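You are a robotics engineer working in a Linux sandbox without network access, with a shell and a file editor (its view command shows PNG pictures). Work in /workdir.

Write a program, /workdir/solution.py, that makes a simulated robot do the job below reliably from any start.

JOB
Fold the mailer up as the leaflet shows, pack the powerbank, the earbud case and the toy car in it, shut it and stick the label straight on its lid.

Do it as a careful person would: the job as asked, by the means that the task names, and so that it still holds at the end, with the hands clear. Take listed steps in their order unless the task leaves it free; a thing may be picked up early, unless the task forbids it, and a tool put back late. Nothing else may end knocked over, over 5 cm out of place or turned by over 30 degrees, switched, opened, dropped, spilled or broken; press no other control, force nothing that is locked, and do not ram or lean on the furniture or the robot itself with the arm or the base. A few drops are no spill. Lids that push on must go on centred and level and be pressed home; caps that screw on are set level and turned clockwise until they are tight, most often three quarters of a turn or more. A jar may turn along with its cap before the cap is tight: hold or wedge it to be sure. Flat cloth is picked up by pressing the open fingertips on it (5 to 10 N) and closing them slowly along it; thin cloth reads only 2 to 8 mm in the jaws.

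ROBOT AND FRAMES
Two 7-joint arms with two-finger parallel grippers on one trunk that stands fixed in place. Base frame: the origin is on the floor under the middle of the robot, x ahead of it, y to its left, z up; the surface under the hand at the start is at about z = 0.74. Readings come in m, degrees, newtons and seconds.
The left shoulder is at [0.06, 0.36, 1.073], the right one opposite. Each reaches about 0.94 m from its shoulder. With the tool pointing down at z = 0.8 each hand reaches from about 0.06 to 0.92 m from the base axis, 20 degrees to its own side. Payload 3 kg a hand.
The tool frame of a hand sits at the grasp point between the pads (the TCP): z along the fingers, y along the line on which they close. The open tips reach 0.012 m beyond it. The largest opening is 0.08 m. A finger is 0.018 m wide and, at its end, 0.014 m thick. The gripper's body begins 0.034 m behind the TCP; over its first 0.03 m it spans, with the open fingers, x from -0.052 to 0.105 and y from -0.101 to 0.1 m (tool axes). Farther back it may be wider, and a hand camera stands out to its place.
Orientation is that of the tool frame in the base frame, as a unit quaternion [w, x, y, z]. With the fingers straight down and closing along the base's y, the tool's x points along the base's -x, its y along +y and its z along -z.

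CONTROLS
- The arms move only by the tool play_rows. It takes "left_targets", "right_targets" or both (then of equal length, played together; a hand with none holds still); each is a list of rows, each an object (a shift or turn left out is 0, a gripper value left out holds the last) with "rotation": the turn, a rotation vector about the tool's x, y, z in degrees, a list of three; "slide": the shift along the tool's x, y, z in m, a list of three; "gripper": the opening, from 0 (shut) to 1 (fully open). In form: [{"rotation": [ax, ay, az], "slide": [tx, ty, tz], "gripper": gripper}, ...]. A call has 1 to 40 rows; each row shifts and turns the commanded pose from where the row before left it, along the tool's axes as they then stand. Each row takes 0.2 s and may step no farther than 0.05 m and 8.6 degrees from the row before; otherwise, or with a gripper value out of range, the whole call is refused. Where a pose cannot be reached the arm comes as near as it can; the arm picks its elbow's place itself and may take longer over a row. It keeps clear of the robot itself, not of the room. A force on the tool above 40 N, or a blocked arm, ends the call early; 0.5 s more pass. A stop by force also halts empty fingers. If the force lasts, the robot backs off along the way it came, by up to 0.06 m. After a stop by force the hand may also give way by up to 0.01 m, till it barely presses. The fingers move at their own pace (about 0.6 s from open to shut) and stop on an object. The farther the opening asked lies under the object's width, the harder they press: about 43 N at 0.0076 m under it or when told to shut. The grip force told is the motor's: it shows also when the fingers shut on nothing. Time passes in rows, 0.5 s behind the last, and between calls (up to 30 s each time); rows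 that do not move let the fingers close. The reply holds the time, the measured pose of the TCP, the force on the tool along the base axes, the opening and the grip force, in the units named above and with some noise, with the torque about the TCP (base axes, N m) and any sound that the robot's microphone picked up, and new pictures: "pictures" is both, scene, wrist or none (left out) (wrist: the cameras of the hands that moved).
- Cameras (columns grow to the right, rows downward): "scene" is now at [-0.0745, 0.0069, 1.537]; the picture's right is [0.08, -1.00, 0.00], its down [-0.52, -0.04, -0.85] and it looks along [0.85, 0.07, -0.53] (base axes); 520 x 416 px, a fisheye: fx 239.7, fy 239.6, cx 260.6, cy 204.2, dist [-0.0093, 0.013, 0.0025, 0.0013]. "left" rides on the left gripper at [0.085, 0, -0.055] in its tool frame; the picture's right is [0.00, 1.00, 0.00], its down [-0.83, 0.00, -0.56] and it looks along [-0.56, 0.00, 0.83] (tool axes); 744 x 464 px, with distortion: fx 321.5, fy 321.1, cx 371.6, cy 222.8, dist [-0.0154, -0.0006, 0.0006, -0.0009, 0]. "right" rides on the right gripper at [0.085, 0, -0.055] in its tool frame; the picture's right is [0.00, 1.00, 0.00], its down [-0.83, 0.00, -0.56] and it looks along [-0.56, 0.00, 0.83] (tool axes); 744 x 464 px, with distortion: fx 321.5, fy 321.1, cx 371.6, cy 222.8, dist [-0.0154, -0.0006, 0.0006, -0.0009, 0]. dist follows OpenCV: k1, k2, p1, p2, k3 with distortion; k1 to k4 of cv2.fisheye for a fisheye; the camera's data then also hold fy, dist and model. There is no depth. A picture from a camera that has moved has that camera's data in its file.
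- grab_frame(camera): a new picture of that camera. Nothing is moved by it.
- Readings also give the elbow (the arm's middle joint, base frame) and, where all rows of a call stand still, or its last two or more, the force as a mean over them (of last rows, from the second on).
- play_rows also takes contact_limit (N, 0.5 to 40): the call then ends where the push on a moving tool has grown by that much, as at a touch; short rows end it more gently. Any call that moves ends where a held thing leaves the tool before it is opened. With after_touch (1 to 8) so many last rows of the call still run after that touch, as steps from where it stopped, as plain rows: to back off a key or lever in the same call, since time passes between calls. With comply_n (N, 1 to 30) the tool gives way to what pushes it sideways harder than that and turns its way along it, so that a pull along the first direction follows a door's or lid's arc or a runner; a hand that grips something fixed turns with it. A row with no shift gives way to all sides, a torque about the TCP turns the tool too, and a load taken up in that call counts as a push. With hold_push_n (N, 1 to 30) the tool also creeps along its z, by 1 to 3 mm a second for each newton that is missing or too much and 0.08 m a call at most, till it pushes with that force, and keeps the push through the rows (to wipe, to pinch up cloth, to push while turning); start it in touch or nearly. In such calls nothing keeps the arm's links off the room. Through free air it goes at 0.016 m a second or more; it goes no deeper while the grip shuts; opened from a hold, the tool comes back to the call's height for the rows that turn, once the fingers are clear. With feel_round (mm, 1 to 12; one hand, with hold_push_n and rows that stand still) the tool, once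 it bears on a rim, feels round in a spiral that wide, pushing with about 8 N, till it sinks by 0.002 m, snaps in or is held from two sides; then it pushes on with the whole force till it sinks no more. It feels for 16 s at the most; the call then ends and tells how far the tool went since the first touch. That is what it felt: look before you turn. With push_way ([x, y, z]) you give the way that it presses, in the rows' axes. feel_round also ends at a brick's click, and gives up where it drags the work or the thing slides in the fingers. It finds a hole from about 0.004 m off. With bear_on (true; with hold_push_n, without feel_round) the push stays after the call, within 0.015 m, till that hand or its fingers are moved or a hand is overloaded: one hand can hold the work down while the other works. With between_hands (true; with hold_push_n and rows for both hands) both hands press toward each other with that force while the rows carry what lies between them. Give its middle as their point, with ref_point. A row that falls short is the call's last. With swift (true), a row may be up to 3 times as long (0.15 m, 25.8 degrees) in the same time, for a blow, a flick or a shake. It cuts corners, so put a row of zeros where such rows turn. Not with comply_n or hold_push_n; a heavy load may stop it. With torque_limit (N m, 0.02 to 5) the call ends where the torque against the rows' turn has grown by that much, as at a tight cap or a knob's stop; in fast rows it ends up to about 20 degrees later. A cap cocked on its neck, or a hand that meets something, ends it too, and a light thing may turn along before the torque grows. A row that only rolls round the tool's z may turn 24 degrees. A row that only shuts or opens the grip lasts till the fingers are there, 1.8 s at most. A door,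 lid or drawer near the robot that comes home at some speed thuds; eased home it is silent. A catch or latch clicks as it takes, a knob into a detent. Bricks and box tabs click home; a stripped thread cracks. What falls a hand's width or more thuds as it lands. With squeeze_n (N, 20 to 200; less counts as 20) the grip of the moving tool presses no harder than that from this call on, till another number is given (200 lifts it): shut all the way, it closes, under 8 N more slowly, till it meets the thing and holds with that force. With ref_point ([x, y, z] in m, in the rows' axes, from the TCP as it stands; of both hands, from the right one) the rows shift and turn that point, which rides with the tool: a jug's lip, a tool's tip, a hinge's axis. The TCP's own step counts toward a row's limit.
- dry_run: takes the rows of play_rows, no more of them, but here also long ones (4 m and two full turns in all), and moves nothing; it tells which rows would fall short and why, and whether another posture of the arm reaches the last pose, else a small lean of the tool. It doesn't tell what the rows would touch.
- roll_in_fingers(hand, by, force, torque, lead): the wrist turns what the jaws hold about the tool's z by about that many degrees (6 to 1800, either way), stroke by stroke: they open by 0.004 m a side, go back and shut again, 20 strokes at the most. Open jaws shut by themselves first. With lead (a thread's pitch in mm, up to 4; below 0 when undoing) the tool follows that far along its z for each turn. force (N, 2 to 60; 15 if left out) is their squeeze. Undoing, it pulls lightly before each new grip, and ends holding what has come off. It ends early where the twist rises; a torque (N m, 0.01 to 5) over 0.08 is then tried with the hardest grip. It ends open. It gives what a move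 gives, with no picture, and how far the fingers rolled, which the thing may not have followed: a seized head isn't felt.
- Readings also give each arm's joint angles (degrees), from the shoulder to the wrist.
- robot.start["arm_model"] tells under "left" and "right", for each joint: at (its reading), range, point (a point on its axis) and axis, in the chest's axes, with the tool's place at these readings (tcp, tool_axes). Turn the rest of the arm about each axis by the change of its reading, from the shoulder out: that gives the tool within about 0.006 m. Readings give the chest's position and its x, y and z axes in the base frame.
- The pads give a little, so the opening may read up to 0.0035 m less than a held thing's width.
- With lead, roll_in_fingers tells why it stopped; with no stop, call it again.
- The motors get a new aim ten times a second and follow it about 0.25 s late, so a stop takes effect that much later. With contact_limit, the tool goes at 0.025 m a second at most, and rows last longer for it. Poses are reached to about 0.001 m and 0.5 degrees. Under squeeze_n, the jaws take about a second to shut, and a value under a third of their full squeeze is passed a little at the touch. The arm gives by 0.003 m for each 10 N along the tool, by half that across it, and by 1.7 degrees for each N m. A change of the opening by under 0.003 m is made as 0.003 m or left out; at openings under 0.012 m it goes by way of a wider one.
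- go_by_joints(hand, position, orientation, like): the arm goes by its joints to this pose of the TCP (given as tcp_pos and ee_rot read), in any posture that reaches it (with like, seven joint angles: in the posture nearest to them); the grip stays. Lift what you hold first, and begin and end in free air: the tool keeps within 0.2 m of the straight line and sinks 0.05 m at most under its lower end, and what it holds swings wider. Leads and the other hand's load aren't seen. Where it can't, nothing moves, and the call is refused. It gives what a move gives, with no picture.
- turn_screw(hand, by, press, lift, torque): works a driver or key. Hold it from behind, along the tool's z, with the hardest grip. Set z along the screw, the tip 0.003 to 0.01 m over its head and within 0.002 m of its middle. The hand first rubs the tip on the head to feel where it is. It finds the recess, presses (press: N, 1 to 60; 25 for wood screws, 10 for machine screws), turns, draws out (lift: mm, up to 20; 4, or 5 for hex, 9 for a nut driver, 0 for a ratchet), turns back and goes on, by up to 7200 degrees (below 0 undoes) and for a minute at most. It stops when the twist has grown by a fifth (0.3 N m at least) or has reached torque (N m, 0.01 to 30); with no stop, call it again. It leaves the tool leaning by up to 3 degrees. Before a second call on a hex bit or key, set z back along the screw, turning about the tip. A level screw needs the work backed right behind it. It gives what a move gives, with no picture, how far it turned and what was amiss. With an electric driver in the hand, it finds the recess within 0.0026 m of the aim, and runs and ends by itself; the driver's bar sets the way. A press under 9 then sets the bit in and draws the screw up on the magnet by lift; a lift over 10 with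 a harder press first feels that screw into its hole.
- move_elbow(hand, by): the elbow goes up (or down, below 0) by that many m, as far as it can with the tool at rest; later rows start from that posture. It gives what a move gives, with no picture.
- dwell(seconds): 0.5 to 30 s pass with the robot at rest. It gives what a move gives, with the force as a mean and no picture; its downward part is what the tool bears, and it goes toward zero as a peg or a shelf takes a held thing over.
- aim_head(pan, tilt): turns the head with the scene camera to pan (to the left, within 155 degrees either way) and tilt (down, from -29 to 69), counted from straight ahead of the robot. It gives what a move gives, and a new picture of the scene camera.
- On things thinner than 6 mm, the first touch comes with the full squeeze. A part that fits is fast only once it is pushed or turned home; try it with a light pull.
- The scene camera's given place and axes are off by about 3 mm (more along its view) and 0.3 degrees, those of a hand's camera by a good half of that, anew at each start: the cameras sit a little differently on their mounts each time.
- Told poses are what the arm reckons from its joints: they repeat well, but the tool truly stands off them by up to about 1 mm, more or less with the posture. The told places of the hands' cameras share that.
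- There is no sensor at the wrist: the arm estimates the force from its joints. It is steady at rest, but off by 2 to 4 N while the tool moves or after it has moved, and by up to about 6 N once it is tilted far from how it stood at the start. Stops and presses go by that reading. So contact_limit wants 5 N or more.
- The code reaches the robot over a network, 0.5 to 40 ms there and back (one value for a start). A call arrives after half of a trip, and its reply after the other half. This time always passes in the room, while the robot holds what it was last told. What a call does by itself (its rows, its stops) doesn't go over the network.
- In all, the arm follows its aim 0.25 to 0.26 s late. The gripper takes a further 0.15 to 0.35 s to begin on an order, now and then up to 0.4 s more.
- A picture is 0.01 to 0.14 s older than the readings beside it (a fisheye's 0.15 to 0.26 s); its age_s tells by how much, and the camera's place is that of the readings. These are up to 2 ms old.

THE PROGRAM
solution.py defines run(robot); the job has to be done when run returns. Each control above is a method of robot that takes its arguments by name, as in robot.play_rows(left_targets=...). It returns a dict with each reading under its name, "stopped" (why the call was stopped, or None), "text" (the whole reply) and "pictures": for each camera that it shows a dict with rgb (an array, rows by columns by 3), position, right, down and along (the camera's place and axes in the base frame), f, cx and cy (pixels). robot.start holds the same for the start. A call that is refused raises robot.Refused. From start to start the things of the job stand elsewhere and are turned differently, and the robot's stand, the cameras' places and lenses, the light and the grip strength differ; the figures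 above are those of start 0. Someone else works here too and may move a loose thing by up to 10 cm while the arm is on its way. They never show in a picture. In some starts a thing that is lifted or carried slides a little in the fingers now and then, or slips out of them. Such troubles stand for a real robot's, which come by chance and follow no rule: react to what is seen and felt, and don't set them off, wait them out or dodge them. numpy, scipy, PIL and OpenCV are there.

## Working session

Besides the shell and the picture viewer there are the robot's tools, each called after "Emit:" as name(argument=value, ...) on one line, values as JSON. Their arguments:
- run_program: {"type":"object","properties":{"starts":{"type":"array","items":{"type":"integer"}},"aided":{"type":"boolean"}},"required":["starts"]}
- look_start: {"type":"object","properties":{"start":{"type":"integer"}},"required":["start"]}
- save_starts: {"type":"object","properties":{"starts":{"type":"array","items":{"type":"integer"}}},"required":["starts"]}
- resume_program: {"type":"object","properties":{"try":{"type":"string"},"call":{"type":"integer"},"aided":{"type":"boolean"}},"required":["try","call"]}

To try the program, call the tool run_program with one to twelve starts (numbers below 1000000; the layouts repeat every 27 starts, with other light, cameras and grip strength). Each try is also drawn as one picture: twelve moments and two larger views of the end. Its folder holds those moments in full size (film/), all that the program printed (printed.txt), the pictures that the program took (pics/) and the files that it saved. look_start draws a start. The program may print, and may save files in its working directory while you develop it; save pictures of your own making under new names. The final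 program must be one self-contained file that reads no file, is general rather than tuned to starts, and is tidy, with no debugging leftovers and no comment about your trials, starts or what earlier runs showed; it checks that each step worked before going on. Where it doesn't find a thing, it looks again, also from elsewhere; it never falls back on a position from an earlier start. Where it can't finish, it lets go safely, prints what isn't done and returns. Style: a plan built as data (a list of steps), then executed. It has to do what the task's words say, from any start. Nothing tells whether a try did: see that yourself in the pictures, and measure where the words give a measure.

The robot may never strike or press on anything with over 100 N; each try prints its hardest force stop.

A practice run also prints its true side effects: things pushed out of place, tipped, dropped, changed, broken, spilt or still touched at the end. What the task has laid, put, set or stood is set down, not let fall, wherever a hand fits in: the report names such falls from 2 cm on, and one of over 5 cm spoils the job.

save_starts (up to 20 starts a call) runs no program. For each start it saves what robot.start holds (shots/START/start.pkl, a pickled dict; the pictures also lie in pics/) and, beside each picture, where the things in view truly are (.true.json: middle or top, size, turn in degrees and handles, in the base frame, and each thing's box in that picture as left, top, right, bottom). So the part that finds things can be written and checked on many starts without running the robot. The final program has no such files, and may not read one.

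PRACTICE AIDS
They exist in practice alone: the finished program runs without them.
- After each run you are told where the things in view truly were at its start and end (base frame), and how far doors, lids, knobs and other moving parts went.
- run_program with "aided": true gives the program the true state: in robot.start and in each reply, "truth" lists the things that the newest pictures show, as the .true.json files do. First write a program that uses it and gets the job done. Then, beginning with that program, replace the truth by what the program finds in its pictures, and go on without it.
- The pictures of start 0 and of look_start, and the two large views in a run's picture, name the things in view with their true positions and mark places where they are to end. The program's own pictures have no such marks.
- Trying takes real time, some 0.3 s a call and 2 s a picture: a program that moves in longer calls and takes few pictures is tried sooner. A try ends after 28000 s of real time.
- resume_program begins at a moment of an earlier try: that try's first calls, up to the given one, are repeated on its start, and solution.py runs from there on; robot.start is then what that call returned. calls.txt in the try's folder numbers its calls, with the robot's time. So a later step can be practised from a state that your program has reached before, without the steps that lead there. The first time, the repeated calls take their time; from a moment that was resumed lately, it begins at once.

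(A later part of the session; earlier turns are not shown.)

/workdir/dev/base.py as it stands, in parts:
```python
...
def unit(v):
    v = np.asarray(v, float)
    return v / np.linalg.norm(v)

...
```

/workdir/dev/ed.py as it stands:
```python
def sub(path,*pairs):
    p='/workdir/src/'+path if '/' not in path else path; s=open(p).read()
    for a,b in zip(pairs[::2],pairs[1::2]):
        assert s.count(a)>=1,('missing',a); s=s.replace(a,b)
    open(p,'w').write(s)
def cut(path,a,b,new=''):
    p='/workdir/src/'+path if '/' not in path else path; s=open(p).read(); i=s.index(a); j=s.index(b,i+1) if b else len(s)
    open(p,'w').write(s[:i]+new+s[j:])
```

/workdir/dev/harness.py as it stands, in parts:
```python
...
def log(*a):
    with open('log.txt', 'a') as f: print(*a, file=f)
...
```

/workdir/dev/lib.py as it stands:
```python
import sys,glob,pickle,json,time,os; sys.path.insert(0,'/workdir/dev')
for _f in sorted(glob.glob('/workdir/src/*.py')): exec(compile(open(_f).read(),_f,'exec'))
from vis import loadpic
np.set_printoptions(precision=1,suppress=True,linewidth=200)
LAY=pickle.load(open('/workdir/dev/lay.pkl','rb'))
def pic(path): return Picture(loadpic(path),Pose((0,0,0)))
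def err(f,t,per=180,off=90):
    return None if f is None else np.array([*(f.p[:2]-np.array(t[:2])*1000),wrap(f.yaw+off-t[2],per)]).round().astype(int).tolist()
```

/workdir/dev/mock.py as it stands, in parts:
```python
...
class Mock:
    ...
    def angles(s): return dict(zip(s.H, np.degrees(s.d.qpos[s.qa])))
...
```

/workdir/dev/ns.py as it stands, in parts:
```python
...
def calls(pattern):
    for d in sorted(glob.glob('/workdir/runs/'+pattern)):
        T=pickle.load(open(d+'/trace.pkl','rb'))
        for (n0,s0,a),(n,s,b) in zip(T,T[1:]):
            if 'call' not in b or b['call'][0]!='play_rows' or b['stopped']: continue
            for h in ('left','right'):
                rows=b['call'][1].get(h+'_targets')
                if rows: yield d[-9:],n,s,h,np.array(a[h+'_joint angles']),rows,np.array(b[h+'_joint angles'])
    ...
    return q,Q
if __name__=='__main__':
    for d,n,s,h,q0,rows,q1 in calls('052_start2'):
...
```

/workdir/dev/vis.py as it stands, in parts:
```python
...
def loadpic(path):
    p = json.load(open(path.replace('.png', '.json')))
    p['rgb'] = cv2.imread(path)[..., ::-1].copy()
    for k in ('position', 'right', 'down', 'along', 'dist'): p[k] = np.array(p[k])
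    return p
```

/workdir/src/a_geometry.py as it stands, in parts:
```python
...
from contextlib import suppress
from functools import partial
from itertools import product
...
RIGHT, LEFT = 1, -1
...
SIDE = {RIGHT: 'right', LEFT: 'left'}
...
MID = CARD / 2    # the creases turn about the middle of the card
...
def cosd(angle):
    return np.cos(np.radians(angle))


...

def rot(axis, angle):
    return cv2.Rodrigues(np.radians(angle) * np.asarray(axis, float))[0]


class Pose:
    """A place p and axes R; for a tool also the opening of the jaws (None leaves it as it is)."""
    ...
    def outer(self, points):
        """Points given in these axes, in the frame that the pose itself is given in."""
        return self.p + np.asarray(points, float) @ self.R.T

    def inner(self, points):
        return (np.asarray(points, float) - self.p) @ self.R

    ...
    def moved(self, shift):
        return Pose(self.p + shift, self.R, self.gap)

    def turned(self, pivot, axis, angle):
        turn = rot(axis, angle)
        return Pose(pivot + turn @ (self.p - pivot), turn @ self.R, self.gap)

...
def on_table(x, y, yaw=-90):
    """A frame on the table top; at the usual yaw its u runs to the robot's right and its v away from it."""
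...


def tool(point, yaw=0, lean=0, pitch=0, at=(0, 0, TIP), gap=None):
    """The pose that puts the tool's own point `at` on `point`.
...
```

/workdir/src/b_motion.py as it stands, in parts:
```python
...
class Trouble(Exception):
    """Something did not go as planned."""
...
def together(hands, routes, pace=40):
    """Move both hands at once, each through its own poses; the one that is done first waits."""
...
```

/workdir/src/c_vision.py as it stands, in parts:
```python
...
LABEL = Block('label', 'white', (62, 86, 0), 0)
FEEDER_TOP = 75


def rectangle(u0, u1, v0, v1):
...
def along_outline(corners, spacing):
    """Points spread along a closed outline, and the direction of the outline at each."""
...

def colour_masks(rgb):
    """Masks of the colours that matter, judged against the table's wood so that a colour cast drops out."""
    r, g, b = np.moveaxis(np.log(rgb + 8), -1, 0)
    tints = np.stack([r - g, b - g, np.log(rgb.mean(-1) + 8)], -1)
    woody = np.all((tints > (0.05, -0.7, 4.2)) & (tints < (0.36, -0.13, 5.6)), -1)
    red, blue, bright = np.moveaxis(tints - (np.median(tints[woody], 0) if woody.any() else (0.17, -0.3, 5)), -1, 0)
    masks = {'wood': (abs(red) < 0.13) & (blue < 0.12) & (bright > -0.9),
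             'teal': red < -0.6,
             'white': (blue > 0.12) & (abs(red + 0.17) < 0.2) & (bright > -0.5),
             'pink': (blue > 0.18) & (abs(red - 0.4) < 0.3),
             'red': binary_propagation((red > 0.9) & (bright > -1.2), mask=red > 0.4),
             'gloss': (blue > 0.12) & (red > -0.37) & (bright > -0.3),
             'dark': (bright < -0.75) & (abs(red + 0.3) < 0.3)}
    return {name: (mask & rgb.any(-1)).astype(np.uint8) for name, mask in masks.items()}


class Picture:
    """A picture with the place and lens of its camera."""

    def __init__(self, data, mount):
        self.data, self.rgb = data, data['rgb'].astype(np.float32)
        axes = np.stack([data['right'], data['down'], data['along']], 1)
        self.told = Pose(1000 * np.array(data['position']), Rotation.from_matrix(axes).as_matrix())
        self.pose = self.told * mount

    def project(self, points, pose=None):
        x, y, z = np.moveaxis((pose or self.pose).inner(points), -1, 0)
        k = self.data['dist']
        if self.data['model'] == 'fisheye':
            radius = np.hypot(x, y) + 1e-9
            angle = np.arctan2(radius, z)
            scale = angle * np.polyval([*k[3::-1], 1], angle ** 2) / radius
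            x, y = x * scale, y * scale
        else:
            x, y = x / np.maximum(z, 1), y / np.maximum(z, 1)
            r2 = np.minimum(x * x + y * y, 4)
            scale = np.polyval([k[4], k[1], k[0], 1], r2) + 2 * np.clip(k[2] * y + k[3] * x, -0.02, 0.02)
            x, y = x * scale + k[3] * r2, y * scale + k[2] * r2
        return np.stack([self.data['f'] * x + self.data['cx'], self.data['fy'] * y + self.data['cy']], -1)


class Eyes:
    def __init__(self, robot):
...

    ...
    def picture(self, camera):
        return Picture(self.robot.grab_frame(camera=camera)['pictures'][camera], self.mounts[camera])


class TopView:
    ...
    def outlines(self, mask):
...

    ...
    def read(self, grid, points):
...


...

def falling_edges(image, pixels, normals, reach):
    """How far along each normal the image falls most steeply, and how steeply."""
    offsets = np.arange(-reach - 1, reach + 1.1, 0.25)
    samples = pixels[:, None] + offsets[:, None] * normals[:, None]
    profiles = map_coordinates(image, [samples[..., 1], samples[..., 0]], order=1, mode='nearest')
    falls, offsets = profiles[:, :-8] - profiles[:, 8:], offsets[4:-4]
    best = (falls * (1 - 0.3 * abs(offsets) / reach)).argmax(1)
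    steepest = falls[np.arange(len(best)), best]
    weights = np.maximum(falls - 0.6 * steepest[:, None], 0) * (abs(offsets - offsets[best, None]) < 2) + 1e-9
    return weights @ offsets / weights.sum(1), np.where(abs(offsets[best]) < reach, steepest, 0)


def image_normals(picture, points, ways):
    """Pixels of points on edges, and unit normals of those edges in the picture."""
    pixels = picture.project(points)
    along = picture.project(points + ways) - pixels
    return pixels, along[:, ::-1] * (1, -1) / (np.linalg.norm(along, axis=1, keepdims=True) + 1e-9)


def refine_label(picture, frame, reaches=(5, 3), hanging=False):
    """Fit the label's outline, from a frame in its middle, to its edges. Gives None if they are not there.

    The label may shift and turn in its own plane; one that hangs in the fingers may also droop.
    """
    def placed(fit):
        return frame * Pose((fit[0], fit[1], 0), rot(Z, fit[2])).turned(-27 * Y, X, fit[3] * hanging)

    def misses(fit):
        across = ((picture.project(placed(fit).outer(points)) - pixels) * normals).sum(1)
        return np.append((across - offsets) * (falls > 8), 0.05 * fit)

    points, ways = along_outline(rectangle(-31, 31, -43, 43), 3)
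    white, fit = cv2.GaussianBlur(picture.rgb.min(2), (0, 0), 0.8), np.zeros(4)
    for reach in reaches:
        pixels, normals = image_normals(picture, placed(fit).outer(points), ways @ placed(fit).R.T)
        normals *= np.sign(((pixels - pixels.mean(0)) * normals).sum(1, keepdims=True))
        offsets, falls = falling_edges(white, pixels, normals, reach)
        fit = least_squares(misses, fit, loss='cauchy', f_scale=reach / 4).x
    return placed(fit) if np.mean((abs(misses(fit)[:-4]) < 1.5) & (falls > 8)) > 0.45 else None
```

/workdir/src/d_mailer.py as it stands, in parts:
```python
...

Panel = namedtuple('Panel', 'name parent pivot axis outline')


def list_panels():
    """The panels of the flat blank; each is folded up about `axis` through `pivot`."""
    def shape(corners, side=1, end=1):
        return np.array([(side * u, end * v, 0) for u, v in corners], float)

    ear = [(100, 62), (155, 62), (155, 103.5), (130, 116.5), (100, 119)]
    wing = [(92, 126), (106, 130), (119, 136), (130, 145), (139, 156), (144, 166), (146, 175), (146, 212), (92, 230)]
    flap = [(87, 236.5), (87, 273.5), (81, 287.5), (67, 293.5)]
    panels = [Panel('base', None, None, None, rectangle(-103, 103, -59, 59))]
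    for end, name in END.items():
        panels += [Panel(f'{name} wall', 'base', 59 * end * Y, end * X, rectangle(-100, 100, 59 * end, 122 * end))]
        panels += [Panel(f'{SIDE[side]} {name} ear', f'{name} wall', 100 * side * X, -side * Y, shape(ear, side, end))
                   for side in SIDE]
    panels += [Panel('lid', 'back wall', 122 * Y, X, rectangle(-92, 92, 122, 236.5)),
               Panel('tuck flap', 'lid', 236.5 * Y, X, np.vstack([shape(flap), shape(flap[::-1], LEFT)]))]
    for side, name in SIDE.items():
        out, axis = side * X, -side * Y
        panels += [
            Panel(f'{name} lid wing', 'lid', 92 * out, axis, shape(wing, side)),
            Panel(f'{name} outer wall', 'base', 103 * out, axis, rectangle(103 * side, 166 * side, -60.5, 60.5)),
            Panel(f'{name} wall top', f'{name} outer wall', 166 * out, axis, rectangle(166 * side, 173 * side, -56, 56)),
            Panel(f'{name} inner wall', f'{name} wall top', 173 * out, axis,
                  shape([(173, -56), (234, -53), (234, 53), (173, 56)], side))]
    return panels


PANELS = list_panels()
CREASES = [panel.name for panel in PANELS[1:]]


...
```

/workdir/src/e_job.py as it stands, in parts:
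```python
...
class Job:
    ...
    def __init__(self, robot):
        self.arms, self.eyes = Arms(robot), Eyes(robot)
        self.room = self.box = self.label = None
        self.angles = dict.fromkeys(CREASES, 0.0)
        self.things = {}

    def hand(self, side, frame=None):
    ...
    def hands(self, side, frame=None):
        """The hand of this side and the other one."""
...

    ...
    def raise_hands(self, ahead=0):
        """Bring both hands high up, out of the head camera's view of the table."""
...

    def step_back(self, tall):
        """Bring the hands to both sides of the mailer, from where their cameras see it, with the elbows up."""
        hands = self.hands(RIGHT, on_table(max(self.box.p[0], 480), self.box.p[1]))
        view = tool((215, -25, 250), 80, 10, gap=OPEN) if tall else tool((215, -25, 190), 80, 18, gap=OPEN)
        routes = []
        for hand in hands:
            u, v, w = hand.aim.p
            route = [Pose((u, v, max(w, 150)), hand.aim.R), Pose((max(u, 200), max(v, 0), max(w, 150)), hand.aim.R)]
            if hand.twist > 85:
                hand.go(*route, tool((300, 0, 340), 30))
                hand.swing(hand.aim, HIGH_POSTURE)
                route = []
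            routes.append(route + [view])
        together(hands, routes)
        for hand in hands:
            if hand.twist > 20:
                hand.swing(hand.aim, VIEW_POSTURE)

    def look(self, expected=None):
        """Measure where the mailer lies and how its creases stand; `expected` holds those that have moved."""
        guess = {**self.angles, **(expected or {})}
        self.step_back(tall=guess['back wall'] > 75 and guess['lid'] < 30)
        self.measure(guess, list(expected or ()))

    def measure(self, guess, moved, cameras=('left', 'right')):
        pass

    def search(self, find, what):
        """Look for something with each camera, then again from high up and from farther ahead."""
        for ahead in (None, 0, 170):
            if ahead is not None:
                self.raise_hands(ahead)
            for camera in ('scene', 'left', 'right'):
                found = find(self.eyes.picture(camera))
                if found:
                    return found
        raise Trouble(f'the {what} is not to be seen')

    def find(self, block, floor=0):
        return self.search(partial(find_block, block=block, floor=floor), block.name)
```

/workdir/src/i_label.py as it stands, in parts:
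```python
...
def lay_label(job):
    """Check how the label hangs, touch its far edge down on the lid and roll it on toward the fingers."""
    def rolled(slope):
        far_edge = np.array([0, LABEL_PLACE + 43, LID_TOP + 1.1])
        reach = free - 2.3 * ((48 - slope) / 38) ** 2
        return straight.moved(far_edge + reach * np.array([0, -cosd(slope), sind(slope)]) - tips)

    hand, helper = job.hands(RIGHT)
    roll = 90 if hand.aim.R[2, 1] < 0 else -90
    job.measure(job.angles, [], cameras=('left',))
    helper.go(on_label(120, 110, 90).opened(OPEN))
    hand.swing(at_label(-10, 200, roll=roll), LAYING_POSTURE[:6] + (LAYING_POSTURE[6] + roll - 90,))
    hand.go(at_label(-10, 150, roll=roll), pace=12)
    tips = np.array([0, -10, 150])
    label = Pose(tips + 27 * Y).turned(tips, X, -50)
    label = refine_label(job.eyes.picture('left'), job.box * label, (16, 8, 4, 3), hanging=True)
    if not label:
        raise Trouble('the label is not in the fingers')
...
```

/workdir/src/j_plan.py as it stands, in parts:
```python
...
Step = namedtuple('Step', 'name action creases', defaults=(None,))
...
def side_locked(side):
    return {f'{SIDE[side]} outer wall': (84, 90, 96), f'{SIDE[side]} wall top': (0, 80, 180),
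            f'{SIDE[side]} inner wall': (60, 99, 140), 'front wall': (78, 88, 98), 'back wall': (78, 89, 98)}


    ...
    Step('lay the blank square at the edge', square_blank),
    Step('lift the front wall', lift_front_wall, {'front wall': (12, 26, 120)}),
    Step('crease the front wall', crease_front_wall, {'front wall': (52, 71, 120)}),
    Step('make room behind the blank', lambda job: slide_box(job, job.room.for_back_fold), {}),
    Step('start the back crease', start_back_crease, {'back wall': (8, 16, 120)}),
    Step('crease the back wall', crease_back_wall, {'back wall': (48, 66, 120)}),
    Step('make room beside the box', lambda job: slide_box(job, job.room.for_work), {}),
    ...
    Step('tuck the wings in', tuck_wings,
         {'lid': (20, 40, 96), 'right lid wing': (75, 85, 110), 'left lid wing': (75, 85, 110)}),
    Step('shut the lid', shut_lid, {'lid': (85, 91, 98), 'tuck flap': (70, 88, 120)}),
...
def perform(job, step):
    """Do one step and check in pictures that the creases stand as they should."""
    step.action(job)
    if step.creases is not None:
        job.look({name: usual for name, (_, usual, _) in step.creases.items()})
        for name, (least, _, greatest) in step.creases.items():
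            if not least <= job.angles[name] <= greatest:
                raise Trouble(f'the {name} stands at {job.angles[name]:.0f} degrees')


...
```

View /workdir/v/a.png

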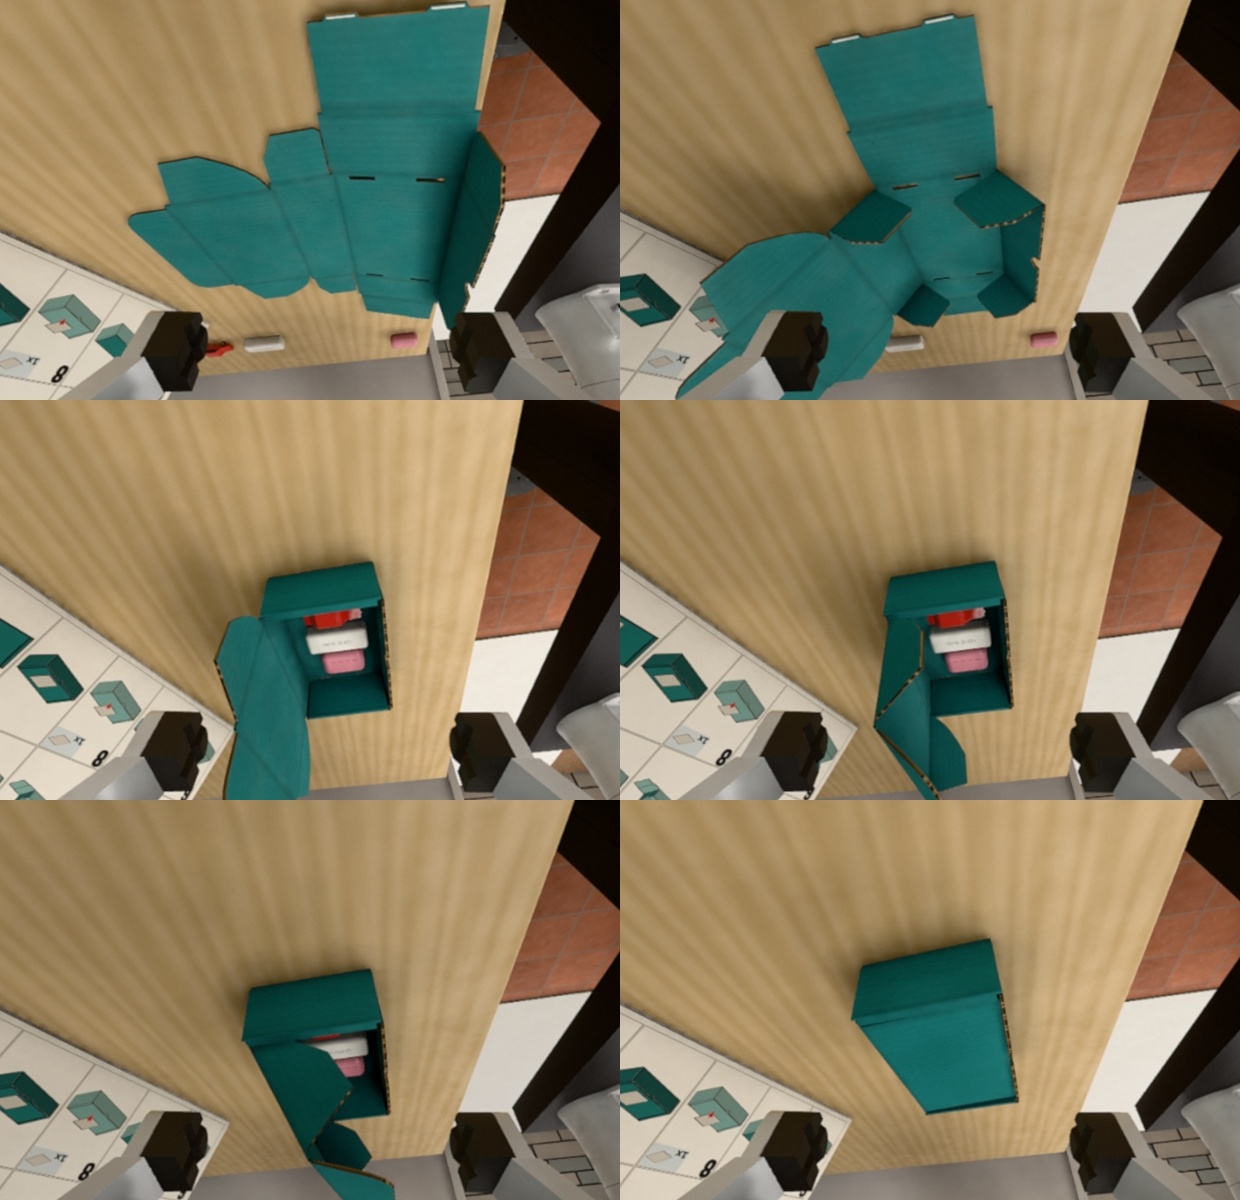

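```bash
cd /workdir && cat > dev/t.py <<'E'
from ed import *
sub('d_mailer.py',"Panel('base', None, None, None,","Panel('base', None, 59 * Y, -X,",
'''    """The panels of the flat blank; each is folded up about `axis` through `pivot`."""''','''    """The panels of the flat blank. Each folds up about `axis` through `pivot`; the base may tip over its back edge."""''',
'''PANELS = list_panels()
CREASES = [panel.name for panel in PANELS[1:]]
''','''def covers(panel, points):
    """Which of these points of the flat blank lie on the panel."""
    sides = np.cross(np.roll(panel.outline, -1, 0) - panel.outline, points[:, None] - panel.outline)[..., 2]
    return (sides > 0).all(1) | (sides < 0).all(1)


def rim_of(panel):
    points, ways = along_outline(panel.outline, 7)
    outward = facing(np.cross(ways, Z), points - panel.outline.mean(0))
    return Rim(points, ways, outward, np.any([covers(other, points + 0.7 * outward) for other in PANELS], 0))


PANELS = list_panels()
RIMS = [rim_of(panel) for panel in PANELS]
CREASES = [panel.name for panel in PANELS]
''',"axis outline')\n","axis outline')\nRim = namedtuple('Rim', 'points ways outward creased')\n")
s=open('/workdir/src/d_mailer.py').read()
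s+='''def panel_poses(shape):
    """Where each panel is. A shape is an array of the mailer's x, y and yaw and the angles of all creases."""
    poses = {None: on_table(*shape[:3]).moved(MID * Z)}
    for panel, angle in zip(PANELS, shape[3:]):
        poses[panel.name] = poses[panel.parent] * Pose((0, 0, 0)).turned(panel.pivot, panel.axis, angle)
    return [poses[name] for name in CREASES]


def silhouette(picture, poses, coarse=1):
    return picture.painted([pose.outer(panel.outline) for panel, pose in zip(PANELS, poses)], coarse)


def match_silhouette(pictures, shapes, stiffness):
    """Starting from the best of these shapes, shift and bend the mailer until it covers what is teal."""
    def worth(shape):
        poses = panel_poses(shape)
        return sum((silhouette(picture, poses, 3) * vote).sum() for picture, vote in zip(pictures, votes))

    votes = [((2.0 * picture.teal - 1) * picture.in_view)[::3, ::3] for picture in pictures]
    shape = max(shapes, key=worth)
    best, units = worth(shape), np.diag([1, 1, 0.4] + [1] * len(CREASES))
    for count, step in [(3, 48), (3, 16), (3, 6)] + [(len(shape), step) for step in (48, 16, 6, 16, 6, 2)]:
        for index, sign in product(range(count), (1, -1)):
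            change = sign * step * units[index]
            while (value := worth(shape + change)) > best + stiffness[index] * (12 + step):
                shape, best = shape + change, value
    return shape


def expected_edges(picture, poses):
    """Points at which the picture should turn from teal to another colour: panel, place on it, pixel and normal."""
    eye, card, edges = picture.pose.p, silhouette(picture, poses), []
    for index, (pose, rim) in enumerate(zip(poses, RIMS)):
        sight = unit(pose.inner(eye) - rim.points)
        across = facing(unit(np.cross(rim.ways, sight)), rim.outward)
        places = rim.points + MID * np.where(rim.creased[:, None], across, np.sign(sight[:, 2:]) * Z)
        pixels, normals = image_normals(picture, pose.outer(places), rim.ways @ pose.R.T)
        normals = facing(normals, picture.project(pose.outer(places + across)) - pixels)
        cut_shows = ~rim.creased & ((sight * rim.outward).sum(1) > 0.55)
        keep = ((sample(card, pixels + 5 * normals) == 0) | cut_shows) & (abs(sight[:, 2]) > 0.1)
        keep &= (sample(card, pixels - 3 * normals) > 0) & (sample(picture.in_view, pixels) > 0)
        edges.append([part[keep] for part in (np.full(len(keep), index), places, pixels, normals, pose.outer(places))])
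    *edges, points = map(np.concatenate, zip(*edges))
    keep = np.ones(len(points), bool)
    for panel, pose in zip(PANELS, poses):
        start, rays = pose.inner(points), unit(eye - points) @ pose.R
        distance = -start[:, 2] / (rays[:, 2] + 1e-9)
        keep &= (distance < 1) | ~covers(panel, start + distance[:, None] * rays)
    return [part[keep] for part in edges]


def match_edges(pictures, shape, stiffness, calibrate=False):
    """Refine a shape on the edges in the pictures. Gives it with the share of edges that are where they should be.

    Flat creases stay flat. With `calibrate`, the seats of the cameras on the hands are fitted as well.
    """
    def unpack(fit):
        if calibrate:
            for picture in pictures:
                seat = fit[len(free):].reshape(2, 6)[int(picture.camera == 'right')]
                picture.mount = Pose(seat[:3], rot(seat[3:], 0.1))
        return shape + fit[:len(free)] @ np.eye(len(shape))[free]

    def misses(fit):
        poses = panel_poses(unpack(fit))
        p, R = np.array([pose.p for pose in poses]), np.array([pose.R for pose in poses])
        return np.concatenate([
            ((picture.project(p[index] + np.einsum('nij,nj->ni', R[index], places)) - pixels) * normals).sum(1)
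            for picture, index, places, pixels, normals in found])

    def cost(fit, scale):
        miss = misses(fit)
        return np.append(np.sign(miss) * scale * np.sqrt(np.log1p((miss / scale) ** 2)), weights * fit)

    free = [index for index, value in enumerate(shape) if index < 3 or value]
    weights = np.append(0.25 * stiffness[free] + 0.01, [1.5] * 12 * calibrate)
    fit = np.zeros(len(weights))
    for reach in (9, 5, 2.5, 2):
        poses, found, expected = panel_poses(unpack(fit)), [], 1
        for picture in pictures:
            index, places, pixels, normals = expected_edges(picture, poses)
            image = cv2.GaussianBlur(40.0 * picture.teal, (0, 0), 1) if reach > 3 else picture.tealness
            offsets, falls = falling_edges(image, pixels, normals, reach)
            found.append([picture] + [part[falls > 6] for part in (index, places, pixels + offsets[:, None] * normals, normals)])
            expected += len(index)
        fit = least_squares(cost, fit, args=(reach / 3,), max_nfev=12, x_scale='jac').x
    return unpack(fit), (abs(misses(fit)) < 1.5).sum() / max(expected, 40)


'''
open('/workdir/src/d_mailer.py','w').write(s)
sub('a_geometry.py','''def rot(axis, angle):''','''def unit(vectors):
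    return vectors / (np.linalg.norm(vectors, axis=-1, keepdims=True) + 1e-9)


def facing(vectors, ways):
    """The vectors, each reversed if it points against its way."""
    return vectors * np.sign((vectors * ways).sum(-1, keepdims=True))


def rot(axis, angle):''',"from functools import partial","from functools import cached_property, partial")
cut('c_vision.py','def colour_masks','    masks = {','''def tints(rgb):
    """How red, how blue and how bright each pixel is, on a log scale."""
    r, g, b = np.moveaxis(np.log(rgb + 8), -1, 0)
    return np.stack([r - g, b - g, np.log(rgb.mean(-1) + 8)], -1)


def wood_colour(rgb):
    tint = tints(rgb)
    woody = np.all((tint > (0.05, -0.7, 4.2)) & (tint < (0.36, -0.13, 5.6)), -1)
    return np.median(rgb[woody], 0) if woody.any() else np.array([172., 144, 104])


def colour_masks(rgb):
    """Masks of the colours that matter, judged against the table's wood so that a colour cast drops out."""
    red, blue, bright = np.moveaxis(tints(rgb) - tints(wood_colour(rgb)), -1, 0)
''')
cut('c_vision.py','    def __init__(self, data, mount):','        k = self.data','''    def __init__(self, camera, data, mount):
        self.camera, self.data, self.mount, self.rgb = camera, data, mount, data['rgb'].astype(np.float32)
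        axes = np.stack([data['right'], data['down'], data['along']], 1)
        self.told = Pose(1000 * np.array(data['position']), Rotation.from_matrix(axes).as_matrix())

    @property
    def pose(self):
        return self.told * self.mount

    @cached_property
    def teal(self):
        return colour_masks(cv2.GaussianBlur(self.rgb, (0, 0), 0.6))['teal']

    @cached_property
    def tealness(self):
        """A mix of the colours that is near zero on wood, white and the card's cut edges."""
        return cv2.GaussianBlur(np.maximum(self.rgb / wood_colour(self.rgb) @ (-126, 170, -44), -5), (0, 0), 0.7)

    @cached_property
    def in_view(self):
        """Mask of the pixels that the open fingers do not hide."""
        mask = np.ones(self.rgb.shape[:2], np.uint8)
        for side in SIDE if self.camera != 'scene' else ():
            finger = FINGER_IN_VIEW * (side, 1) * self.data['f'] + (self.data['cx'], self.data['cy'])
            cv2.fillConvexPoly(mask, finger.astype(np.int32), 0)
        return mask

    def painted(self, outlines, coarse):
        mask = np.zeros(self.rgb[::coarse, ::coarse].shape[:2], np.uint8)
        pixels = np.round(16 / coarse * np.clip(self.project(np.vstack(outlines)), -4000, 4000)).astype(np.int32)
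        for corners in np.split(pixels, np.cumsum([len(outline) for outline in outlines[:-1]])):
            cv2.fillConvexPoly(mask, corners, 1, shift=4)
        return mask

    def project(self, points):
        x, y, z = np.moveaxis(self.pose.inner(points), -1, 0)
''')
sub('c_vision.py',"return Picture(self.robot","return Picture(camera, self.robot","FEEDER_TOP = 75\n","FEEDER_TOP = 75\nFINGER_IN_VIEW = np.array([(0.33, 0.23), (0.6, 0.23), (1.1, 0.8), (0.33, 0.8)])\n",
'''def falling_edges(''','''def sample(mask, pixels):
    return map_coordinates(mask, pixels.T[::-1], order=0)


def falling_edges(''',
'''    along = picture.project(points + ways) - pixels
    return pixels, along[:, ::-1] * (1, -1) / (np.linalg.norm(along, axis=1, keepdims=True) + 1e-9)''','''    return pixels, unit(picture.project(points + ways) - pixels)[:, ::-1] * (1, -1)''',
"normals *= np.sign(((pixels - pixels.mean(0)) * normals).sum(1, keepdims=True))","normals = facing(normals, pixels - pixels.mean(0))")
sub('/workdir/dev/lib.py',"Picture(loadpic(path),","Picture(re.search('scene|left|right',path).group(),loadpic(path),")
E
python3 dev/t.py; cat > dev/looks.py <<'E'
"""helpers for the look dataset"""
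from lib import *
ab=lambda n:''.join(w[0] for w in n.split()).upper()
def load(f,mounts=None):
    d=pickle.load(open(f,'rb')); T=d['truth']
    d['pics']=[Picture(c,{**p,'rgb':cv2.imdecode(p['rgb'],1)},(mounts or {}).get(c,Pose((0,0,0)))) for c,n,p in d['shots'][:2] if c!='scene']
    t=np.full(3+len(CREASES),np.nan)
    if 'mailer' in T:
        m=T['mailer']; b=on_table(*np.array(m['centre'][:2])*1000,m['yaw'])*Pose((0,-59*(1-cosd(m['tilt'])),0)); t[:4]=[*b.p[:2],m['yaw'],m['tilt']]
    for i,n in enumerate(CREASES):
        if 'mailer '+n in T: t[3+i]=T['mailer '+n]['now']
    d['true']=t; g,moved=d['args'][:2]; g=dict(g); moved=list(moved); old=dict(d['before'][2])
    if 'base' not in g:
        if d['step'].startswith('start the back'): g['base']=16; moved.append('base')
        if d['step'].startswith('crease the back'): old['base']=16; moved.append('base')
    vec=lambda a:np.array([*d['before'][0][:2],d['before'][1]]+[a.get(n,0)*(abs(a.get(n,0))>1.5) for n in CREASES])
    d['shapes']=[vec(g),vec(old)]; d['stiff']=np.array([0,0,0]+[0.5 if n in moved else 2 for n in CREASES]); return d
def overlay(p,shape,scale=1):
    poses=panel_poses(shape); i,pl,px,nr=expected_edges(p,poses); o,f=falling_edges(p.tealness,px,nr,2)
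    im=cv2.resize((p.rgb*(0.6+0.4*p.in_view[...,None]))[...,::-1].astype(np.uint8),None,fx=scale,fy=scale,interpolation=cv2.INTER_CUBIC)
    for q,a,b in zip(px,o,f): cv2.circle(im,tuple(np.round(((q+.5)*scale-.5)*16).astype(int)),24,(0,255,0) if b>6 and abs(a)<.75 else (0,255,255) if b>6 and abs(a)<1.5 else (0,0,255),-1,16,4)
    return im
def diff(s,t): e=s-t; return '%5.1f %5.1f %5.1f '%tuple(e[:3])+' '.join('%s%+.0f'%(ab(n),x) for n,x in zip(CREASES,e[3:]) if abs(x)>1.5)
if __name__=='__main__':
    for f in sorted(glob.glob('/workdir/runs/'+sys.argv[1]+'/look*.pkl')):
        d=load(f); t0=time.time(); s=match_silhouette(d['pics'],d['shapes'],d['stiff']); t1=time.time(); r,q=match_edges(d['pics'],s,d['stiff'])
        print(f[14:-4].replace('_start','_').replace('/look',':'),d['step'][:18].ljust(18),'%.1f %.1f q%.2f'%(t1-t0,time.time()-t1,q),diff(r,d['true']),' |',diff(s,d['true']) if len(sys.argv)>2 else '')
E
python3 dev/looks.py '05[34]_start4' v
```

```text
053_4:01 clear the work are 0.4 0.3 q0.87  -0.5  -1.4  -0.6 LOW+2 LWT-5  |   1.0  -1.0  -0.4 LOW+2 LWT-6
053_4:02 lay the blank squa 0.4 0.2 q0.91  -0.4  -2.5  -0.1   |  -1.0  -1.0  -0.2 
053_4:03 lay the blank squa 0.3 0.2 q0.91  -0.6  -1.7  -0.0   |  -1.0  -1.0   0.0 
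053_4:04 lift the front wal 0.3 0.2 q0.92  -0.1  -1.7  -0.6   |  -1.0  -1.0  -0.2 FW-7
053_4:05 crease the front w 0.3 0.2 q0.89   0.0  -1.7   0.4   |  -1.0  -2.0   0.2 FW+4
053_4:06 make room behind t 0.3 0.2 q0.89   0.3  -2.2   0.4   |   0.0   0.0   0.0 FW+2
053_4:07 start the back cre 0.3 0.3 q0.85   0.3  -1.5  -0.3 ROW+2 RWT-3  |   0.0  -1.0   0.0 ROW+2 RWT-6
053_4:08 crease the back wa 0.4 0.4 q0.74  -0.2  -2.3   0.1 RLW+3 LLW+2  |  -1.0  -1.0  -0.4 FW+2 RLW+2 RWT-6 LLW+6
053_4:09 make room beside t 0.4 0.4 q0.67  -0.4  -1.6  -0.2 BW+11 RLW-47 LLW-48  |   2.0   0.0   0.0 BW+12 RLW-48 LLW-48
053_4:10 fold the right ear 0.4 0.4 q0.74  -0.6  -0.4  -0.1 BW+2 RBE-5 RFE-3 RLW-11 LLW-12  |   0.0  -1.0   0.0 BW+4 FW+5 RLW-16 LLW-16
053_4:11 fold the left ears 0.4 0.4 q0.81  -0.2  -1.7  -0.2 RBE-3 LBE-2 RLW-6  |   1.0  -1.0   0.0 BW+4 FW+3 RLW-16
053_4:12 crease the right w 0.4 0.5 q0.88  -0.1  -1.6  -0.1 RBE-3 LFE+2 ROW-4 RIW+13  |   0.0   0.0   0.0 BW+3 FW+2 ROW-5 RIW+15
054_4:01 roll the right wal 0.4 0.5 q0.91  -0.0  -0.5  -0.3 FW+2 ROW-2 RWT-14  |   4.0  -1.0   0.0 
054_4:02 roll the left wall 0.4 0.5 q0.84   0.0  -1.6  -0.1 FW+2 LFE-3 RWT-2 LWT-11 LIW-4  |   5.0  -1.0   0.0 LOW+6 LWT+3 LIW-3
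054_4:03 pack the powerbank 0.4 0.5 q0.87   0.3  -1.8  -0.1 RWT-2 LWT-2  |   4.0  -2.0   0.0 
054_4:04 pack the earbud ca 0.3 0.5 q0.86   0.4  -1.7  -0.0 LOW+2 LWT-2  |   4.0  -2.0   0.0 TF-3
054_4:05 pack the toy car   0.3 0.5 q0.86   0.2  -1.8  -0.1 RWT-2 LWT-2  |   4.0  -2.0   0.0 
054_4:06 crease the tuck fl 0.3 0.5 q0.74  -2.6  -1.6  -0.3 FW+14 TF+2 RWT-2 LOW+2 LWT-2  |  -7.0   0.0   0.0 FW+15
054_4:07 crease the right w 0.3 0.5 q0.78  -1.0  -1.3  -0.4 FW+7 RLW-3 LWT-2  |  -4.0  -2.0   0.8 FW+6 RLW-4
054_4:08 crease the left wi 0.3 0.6 q0.74  -3.4  -1.3  -0.1 FW+14 RLW-2 RWT-2  |  -3.0  -1.0   0.0 FW+16 LLW-5
054_4:09 tuck the wings in  0.4 0.6 q0.61  -0.2  -1.7  -0.4 RLW-22 ROW-2 LLW-22  |   5.0  -2.0  -1.0 RLW-21 LLW-16
054_4:10 shut the lid       0.4 0.7 q0.92   0.3  -1.4  -0.3 RLW-5 RWT-2 LLW-4 LOW+2 LWT-3  |   2.0  -1.0   0.2 BW+4 RLW-5 LLW-4
054_4:11 lay the label on t 0.2 0.5 q0.92   nan   nan   nan L-5 LOW-2  |   nan   nan   nan 
054_4:12 lay the label on t 0.4 0.6 q0.88   nan   nan   nan L-5 ROW-3 RWT-2 LOW+2  |   nan   nan   nan BW+3
054_4:13 press the label on 0.4 0.7 q0.89   nan   nan   nan FW+6 L-6 ROW-2 RWT-2 LOW+2  |   nan   nan   nan FW+6
```

```bash
cd /workdir && cat > dev/t.py <<'E'
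from looks import *
ims=[]
for f,box in [('053_start4/look09',(0,464,100,744)),('054_start4/look06',(130,464,270,500)),('054_start4/look09',(130,464,270,500))]:
    d=load('/workdir/runs/'+f+'.pkl'); t=np.where(np.isnan(d['true']),d['shapes'][0],d['true']); t[3:]*=abs(t[3:])>1.5
    r,q=match_edges(d['pics'],t,d['stiff']); print(q,diff(r,t)); y0,y1,x0,x1=box; k=1 if not ims else 1.6
    for p in d['pics'][:1+bool(ims)]:
        im=overlay(p,r,k)[int(y0*k):int(y1*k),int(x0*k):int(x1*k)]; ims.append(im)
        if k==1: ims.append(np.repeat(p.teal[y0:y1,x0:x1,None]*255,3,2))
a=np.hstack(ims[:2]); b=np.hstack(ims[2:]); a=np.pad(a,((0,0),(0,b.shape[1]-a.shape[1]),(0,0)))
cv2.imwrite('v/a.png',np.vstack([a,b]))
E
python3 dev/t.py
```

```text
0.8605200945626478   0.2  -1.4  -0.4 
0.8668341708542714   0.2  -1.3  -0.1 BW+3 RBE-2 LBE-2 RWT-2 LOW+2 LWT-2
0.5  -0.2  -1.7  -0.3 RLW-22 ROW-2
```

View /workdir/v/a.png

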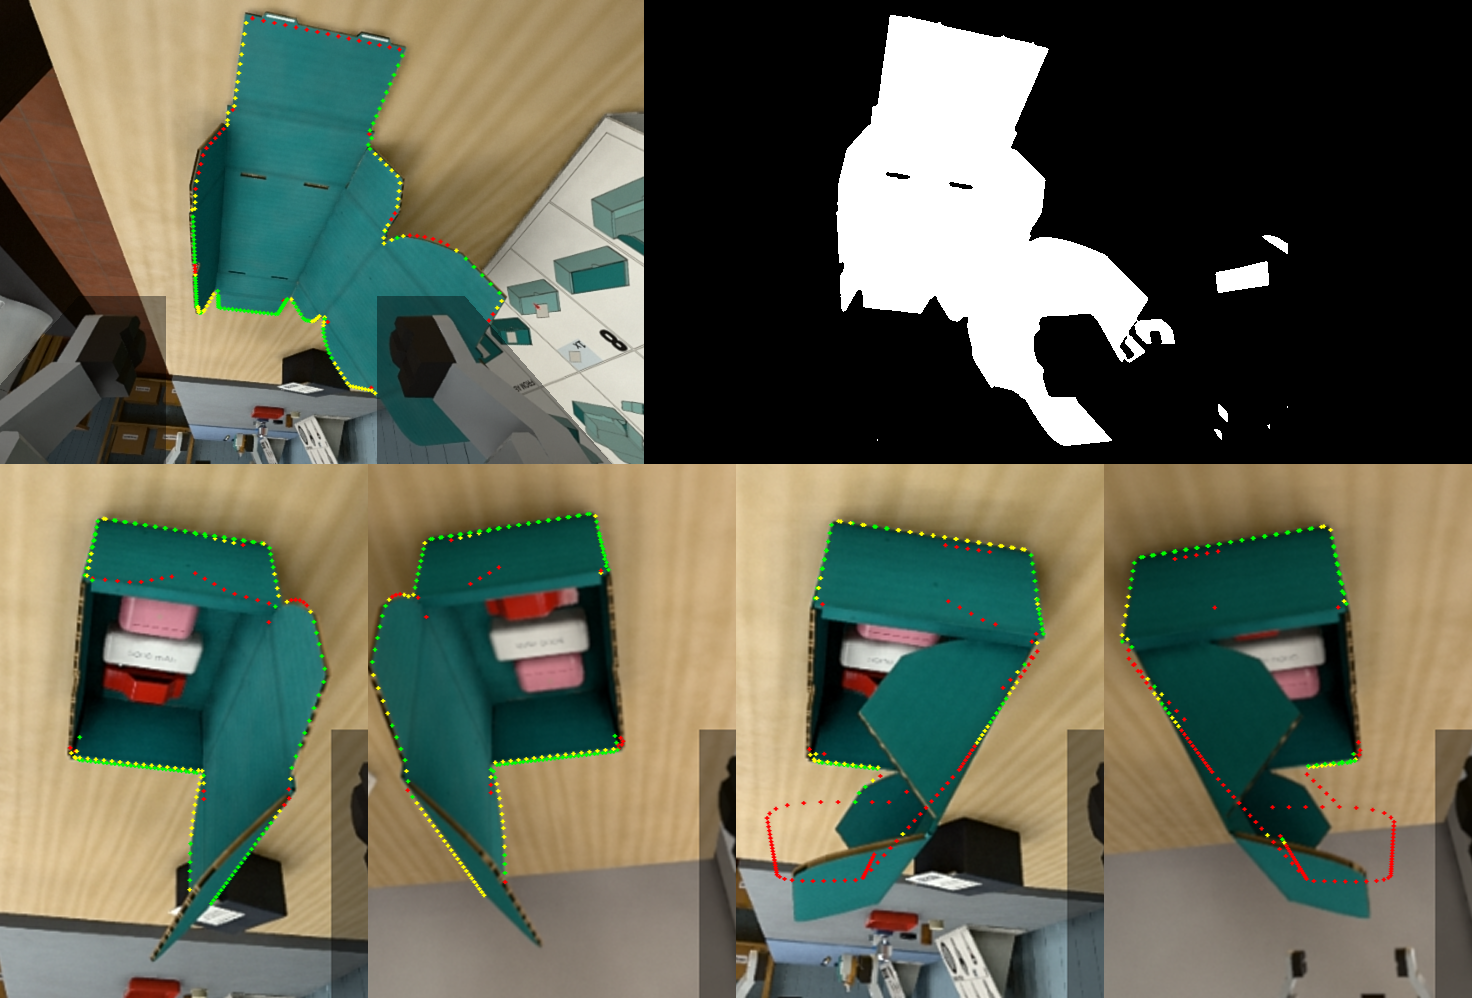

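```bash
cd /workdir && cat > dev/t.py <<'E'
from ed import *
cut('d_mailer.py',"    votes = [","def expected_edges",'''    votes = [picture.votes[::3, ::3] for picture in pictures]
    shape = max(shapes, key=worth)
    best, units = worth(shape), np.diag([1, 1, 0.4] + [1] * len(CREASES))
    for count, step in [(3, step) for step in (48, 16, 6, 16, 6)] + [(len(shape), step) for step in (5, 5, 14, 40, 14, 5, 2)]:
        for index, sign in product(range(count), (1, -1)):
            while True:
                trial = shape + sign * step * units[index]
                trial[3:] = np.clip(trial[3:], 0, 175)
                value = worth(trial)
                if value <= best + stiffness[index] * (12 + step):
                    break
                shape, best = trial, value
    return shape


''')
cut('c_vision.py','''    @cached_property
    def teal(self)''','''    @cached_property
    def tealness''','''    @cached_property
    def votes(self):
        """How much each pixel speaks for or against showing the mailer or what lies in it."""
        masks = colour_masks(cv2.GaussianBlur(self.rgb, (0, 0), 0.6))
        enclosed = cv2.morphologyEx(masks['teal'], cv2.MORPH_CLOSE, np.ones((61, 61), np.uint8)) > masks['wood']
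        return np.where(masks['teal'], 1.0, enclosed - 1.0) * self.in_view

''')
sub('d_mailer.py',"40.0 * picture.teal,","40.0 * (picture.votes > 0),")
sub('c_vision.py',"[(0.33, 0.23), (0.6, 0.23), (1.1, 0.8), (0.33, 0.8)]","[(0.34, 0.27), (0.6, 0.27), (1.1, 0.8), (0.7, 0.8), (0.34, 0.52)]")
sub('e_job.py',"        self.things = {}\n","        self.limits = dict.fromkeys(CREASES, (-4, 12))\n        self.things = {}\n")
cut('e_job.py','    def look(self','    def search','''    def look(self, expected=None):
        """Measure where the mailer lies and how its creases stand; `expected` holds those that have moved."""
        guess, moved = {**self.angles, **(expected or {})}, list(expected or ())
        for attempt in range(3):
            self.step_back(tall=guess['back wall'] > 75 and guess['lid'] < 60)
            before = self.box
            if self.measure(guess, moved) and np.linalg.norm(self.box.p - before.p) < 50:
                return
            self.raise_hands(85 * attempt)
            self.measure(guess, moved, ('scene', 'left', 'right'))
        raise Trouble('the mailer cannot be made out')

    def measure(self, guess, moved=(), cameras=('left', 'right'), earlier=()):
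        """Fit the mailer to new pictures and tell whether it fits. With earlier ones, the cameras are fitted too."""
        pictures = [*map(self.eyes.picture, cameras), *earlier]
        shapes = [np.array([*self.box.p[:2], self.box.yaw, *angles.values()]) for angles in (guess, self.angles)]
        stiffness = np.array([0, 0, 0] + [0.5 if name in moved else 80 / np.ptp(self.limits[name]) for name in CREASES])
        shape, share = match_edges(pictures, match_silhouette(pictures, shapes, stiffness), stiffness, bool(earlier))
        if share > 0.55:
            self.box, self.angles = on_table(*shape[:3]), dict(zip(CREASES, shape[3:]))
            self.eyes.mounts.update({picture.camera: picture.mount for picture in pictures})
        return share > 0.55

''')
sub('e_job.py',"hands = self.hands(RIGHT, on_table(max(self.box.p[0], 480), self.box.p[1]))","hands = self.onlookers()",
'''    def step_back(self''','''    def onlookers(self):
        """Both hands, in a square frame at the mailer that is not too close to the robot."""
        return self.hands(RIGHT, on_table(max(self.box.p[0], 480), self.box.p[1]))

    def step_back(self''')
s=open('/workdir/src/e_prepare.py').read()
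s+='''def calibrate_cameras(job):
    """Find how the cameras sit on the hands, from pictures of the flat blank taken from several sides."""
    pictures = []
    for view in (tool((200, 60, 150), 135, 5), tool((190, -25, 110), 80, 10), tool((165, -70, 170), 15)):
        pictures += map(job.eyes.picture, SIDE.values())
        together(job.onlookers(), [[view]] * 2)
    if not job.measure(job.angles, earlier=pictures):
        raise Trouble('the pictures of the blank do not agree')


'''
open('/workdir/src/e_prepare.py','w').write(s)
sub('i_label.py',"job.measure(job.angles, [], cameras=('left',))","job.measure(job.angles, cameras=('left',))")
sub('j_plan.py',"    Step('lift the front","    Step('calibrate the hand cameras', calibrate_cameras, {}),\n    Step('lift the front",
"{'back wall': (8, 16, 120)}","{'back wall': (8, 16, 120), 'base': (-4, 16, 60)}","{'back wall': (48, 66, 120)}","{'back wall': (48, 66, 120), 'base': (-4, 0, 4)}",
"'lid': (20, 40, 96)","'lid': (14, 25, 96)",
"        job.look({name","        job.limits.update({name: (least, greatest) for name, (least, _, greatest) in step.creases.items()})\n        job.look({name",
'''(84, 90, 96), f'{SIDE[side]} wall top': (0, 80, 180),
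            f'{SIDE[side]} inner wall': (60, 99, 140),''','''(84, 90, 96), f'{SIDE[side]} wall top': (50, 80, 110),
            f'{SIDE[side]} inner wall': (70, 99, 130),''')
sub('/workdir/dev/looks.py',"diff(r,d['true']),' |'","diff(r,d['true']),'L=%.0f'%r[3+CREASES.index('lid')] if r[3+CREASES.index('lid')] else '',' |'","0.5 if n in moved else 2 for","0.5 if n in moved else 5 if abs(g.get(n,0))<2 or 'outer' in n and g[n]>80 or n=='front wall' and g[n]>80 else 1.3 for")
E
python3 dev/t.py; python3 dev/looks.py '05[34]_start4'; python3 dev/looks.py '05[13]_start[123]*' | awk '{q=$0; sub(/.* q/,"",q); if (q+0<0.8 || $0 ~ /[+-]([4-9]|[0-9][0-9]) /) print}'
```

```text
053_4:01 clear the work are 0.3 0.2 q0.88  -0.6  -1.7  -0.6    | 
053_4:02 lay the blank squa 0.3 0.2 q0.91  -0.4  -2.5  -0.1    | 
053_4:03 lay the blank squa 0.3 0.2 q0.91  -0.6  -1.7  -0.0    | 
053_4:04 lift the front wal 0.3 0.2 q0.92  -0.1  -1.7  -0.6    | 
053_4:05 crease the front w 0.3 0.2 q0.89   0.0  -1.7   0.4    | 
053_4:06 make room behind t 0.3 0.2 q0.89   0.3  -2.2   0.3    | 
053_4:07 start the back cre 0.3 0.2 q0.85   0.4  -1.7  -0.2    | 
053_4:08 crease the back wa 0.3 0.2 q0.81  -0.3  -2.4   0.0  L=3  | 
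053_4:09 make room beside t 0.3 0.2 q0.84   0.2  -1.4  -0.4    | 
053_4:10 fold the right ear 0.3 0.3 q0.81  -0.4  -0.9  -0.1 BW-2 RBE-3   | 
053_4:11 fold the left ears 0.3 0.3 q0.88  -0.5  -1.8  -0.1 RBE-2   | 
053_4:12 crease the right w 0.3 0.3 q0.85  -0.2  -1.9  -0.0 RBE-2 LFE+2   | 
054_4:01 roll the right wal 0.3 0.3 q0.90  -0.1  -0.7  -0.3 FW+2 RFE-5 RWT-14   | 
054_4:02 roll the left wall 0.3 0.4 q0.87   0.0  -1.7  -0.1 FW+2 LFE-6 RWT-4 LWT-11 LIW-4   | 
054_4:03 pack the powerbank 0.3 0.4 q0.90   0.3  -1.8  -0.1 RWT-4 LWT-4   | 
054_4:04 pack the earbud ca 0.4 0.4 q0.89   0.4  -1.7  -0.0 RWT-4 LWT-4   | 
054_4:05 pack the toy car   0.3 0.4 q0.89   0.2  -1.8  -0.1 RWT-4 LWT-4   | 
054_4:06 crease the tuck fl 0.3 0.5 q0.79  -0.2  -1.6  -0.2 FW+5 RWT-3 LWT-4   | 
054_4:07 crease the right w 0.4 0.5 q0.80  -0.8  -1.4  -0.4 FW+6 RLW-3 RWT-3 LWT-4   | 
054_4:08 crease the left wi 0.4 0.5 q0.79  -0.1  -1.2  -0.1 FW+6 RLW-2 RWT-4 LWT-4   | 
054_4:09 tuck the wings in  0.4 0.6 q0.86   0.0  -2.1  -0.8 FW-2 RLW-8 RWT+11 LLW-8 LOW+2 L=26  | 
054_4:10 shut the lid       0.4 0.5 q0.85   0.2  -1.2  -0.3 LFE-5 L-6 RLW-5 RWT-4 LLW-4 LWT-3 L=85  | 
054_4:11 lay the label on t 0.2 0.4 q0.92   nan   nan   nan L-5 RWT-3 L=86  | 
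054_4:12 lay the label on t 0.4 0.6 q0.88   nan   nan   nan L-5 RWT-4 L=86  | 
054_4:13 press the label on 0.4 0.6 q0.89   nan   nan   nan L-6 RWT-4 L=86  | 
051_25:09 fold the right ear 0.3 0.3 q0.88  -1.2   0.5   0.1 RFE+28   | 
053_19:01 clear the work are 0.3 0.2 q0.74  -0.3  -1.3  -0.2    | 
053_19:02 lay the blank squa 0.3 0.2 q0.79   0.4  -1.4   0.3    | 
053_19:03 lift the front wal 0.3 0.2 q0.77  -0.5   1.3  -0.2    | 
053_19:04 crease the front w 0.3 0.2 q0.76   0.0  -1.8  -0.3    | 
053_19:05 make room behind t 0.3 0.2 q0.78  -0.2  -1.5  -0.1    | 
053_19:08 make room beside t 0.3 0.2 q0.79   0.4   0.6  -0.2    | 
053_19:09 fold the right ear 0.3 0.3 q0.86  -0.4   0.3  -0.1 RBE+4 FW+2 RFE-2   | 
053_19:10 fold the left ears 0.3 0.3 q0.83  -0.4   0.2  -0.2 RBE-4 LBE+10 FW+2 RFE-2 LFE+20   | 
053_19:11 crease the right w 0.3 0.4 q0.88   0.3   0.7   0.0 RBE-3 LBE-2 RFE-4 ROW-3 RWT+4   | 
053_3:13 roll the right wal 0.4 0.4 q0.90  -1.9  -1.3   0.0 FW+2 RFE-5 LFE+2 ROW-2 RWT-14   | 
053_3:14 roll the left wall 0.4 0.5 q0.80  -2.0  -1.9  -0.1 FW+7 LFE-3 RWT-3 LWT-14   | 
```

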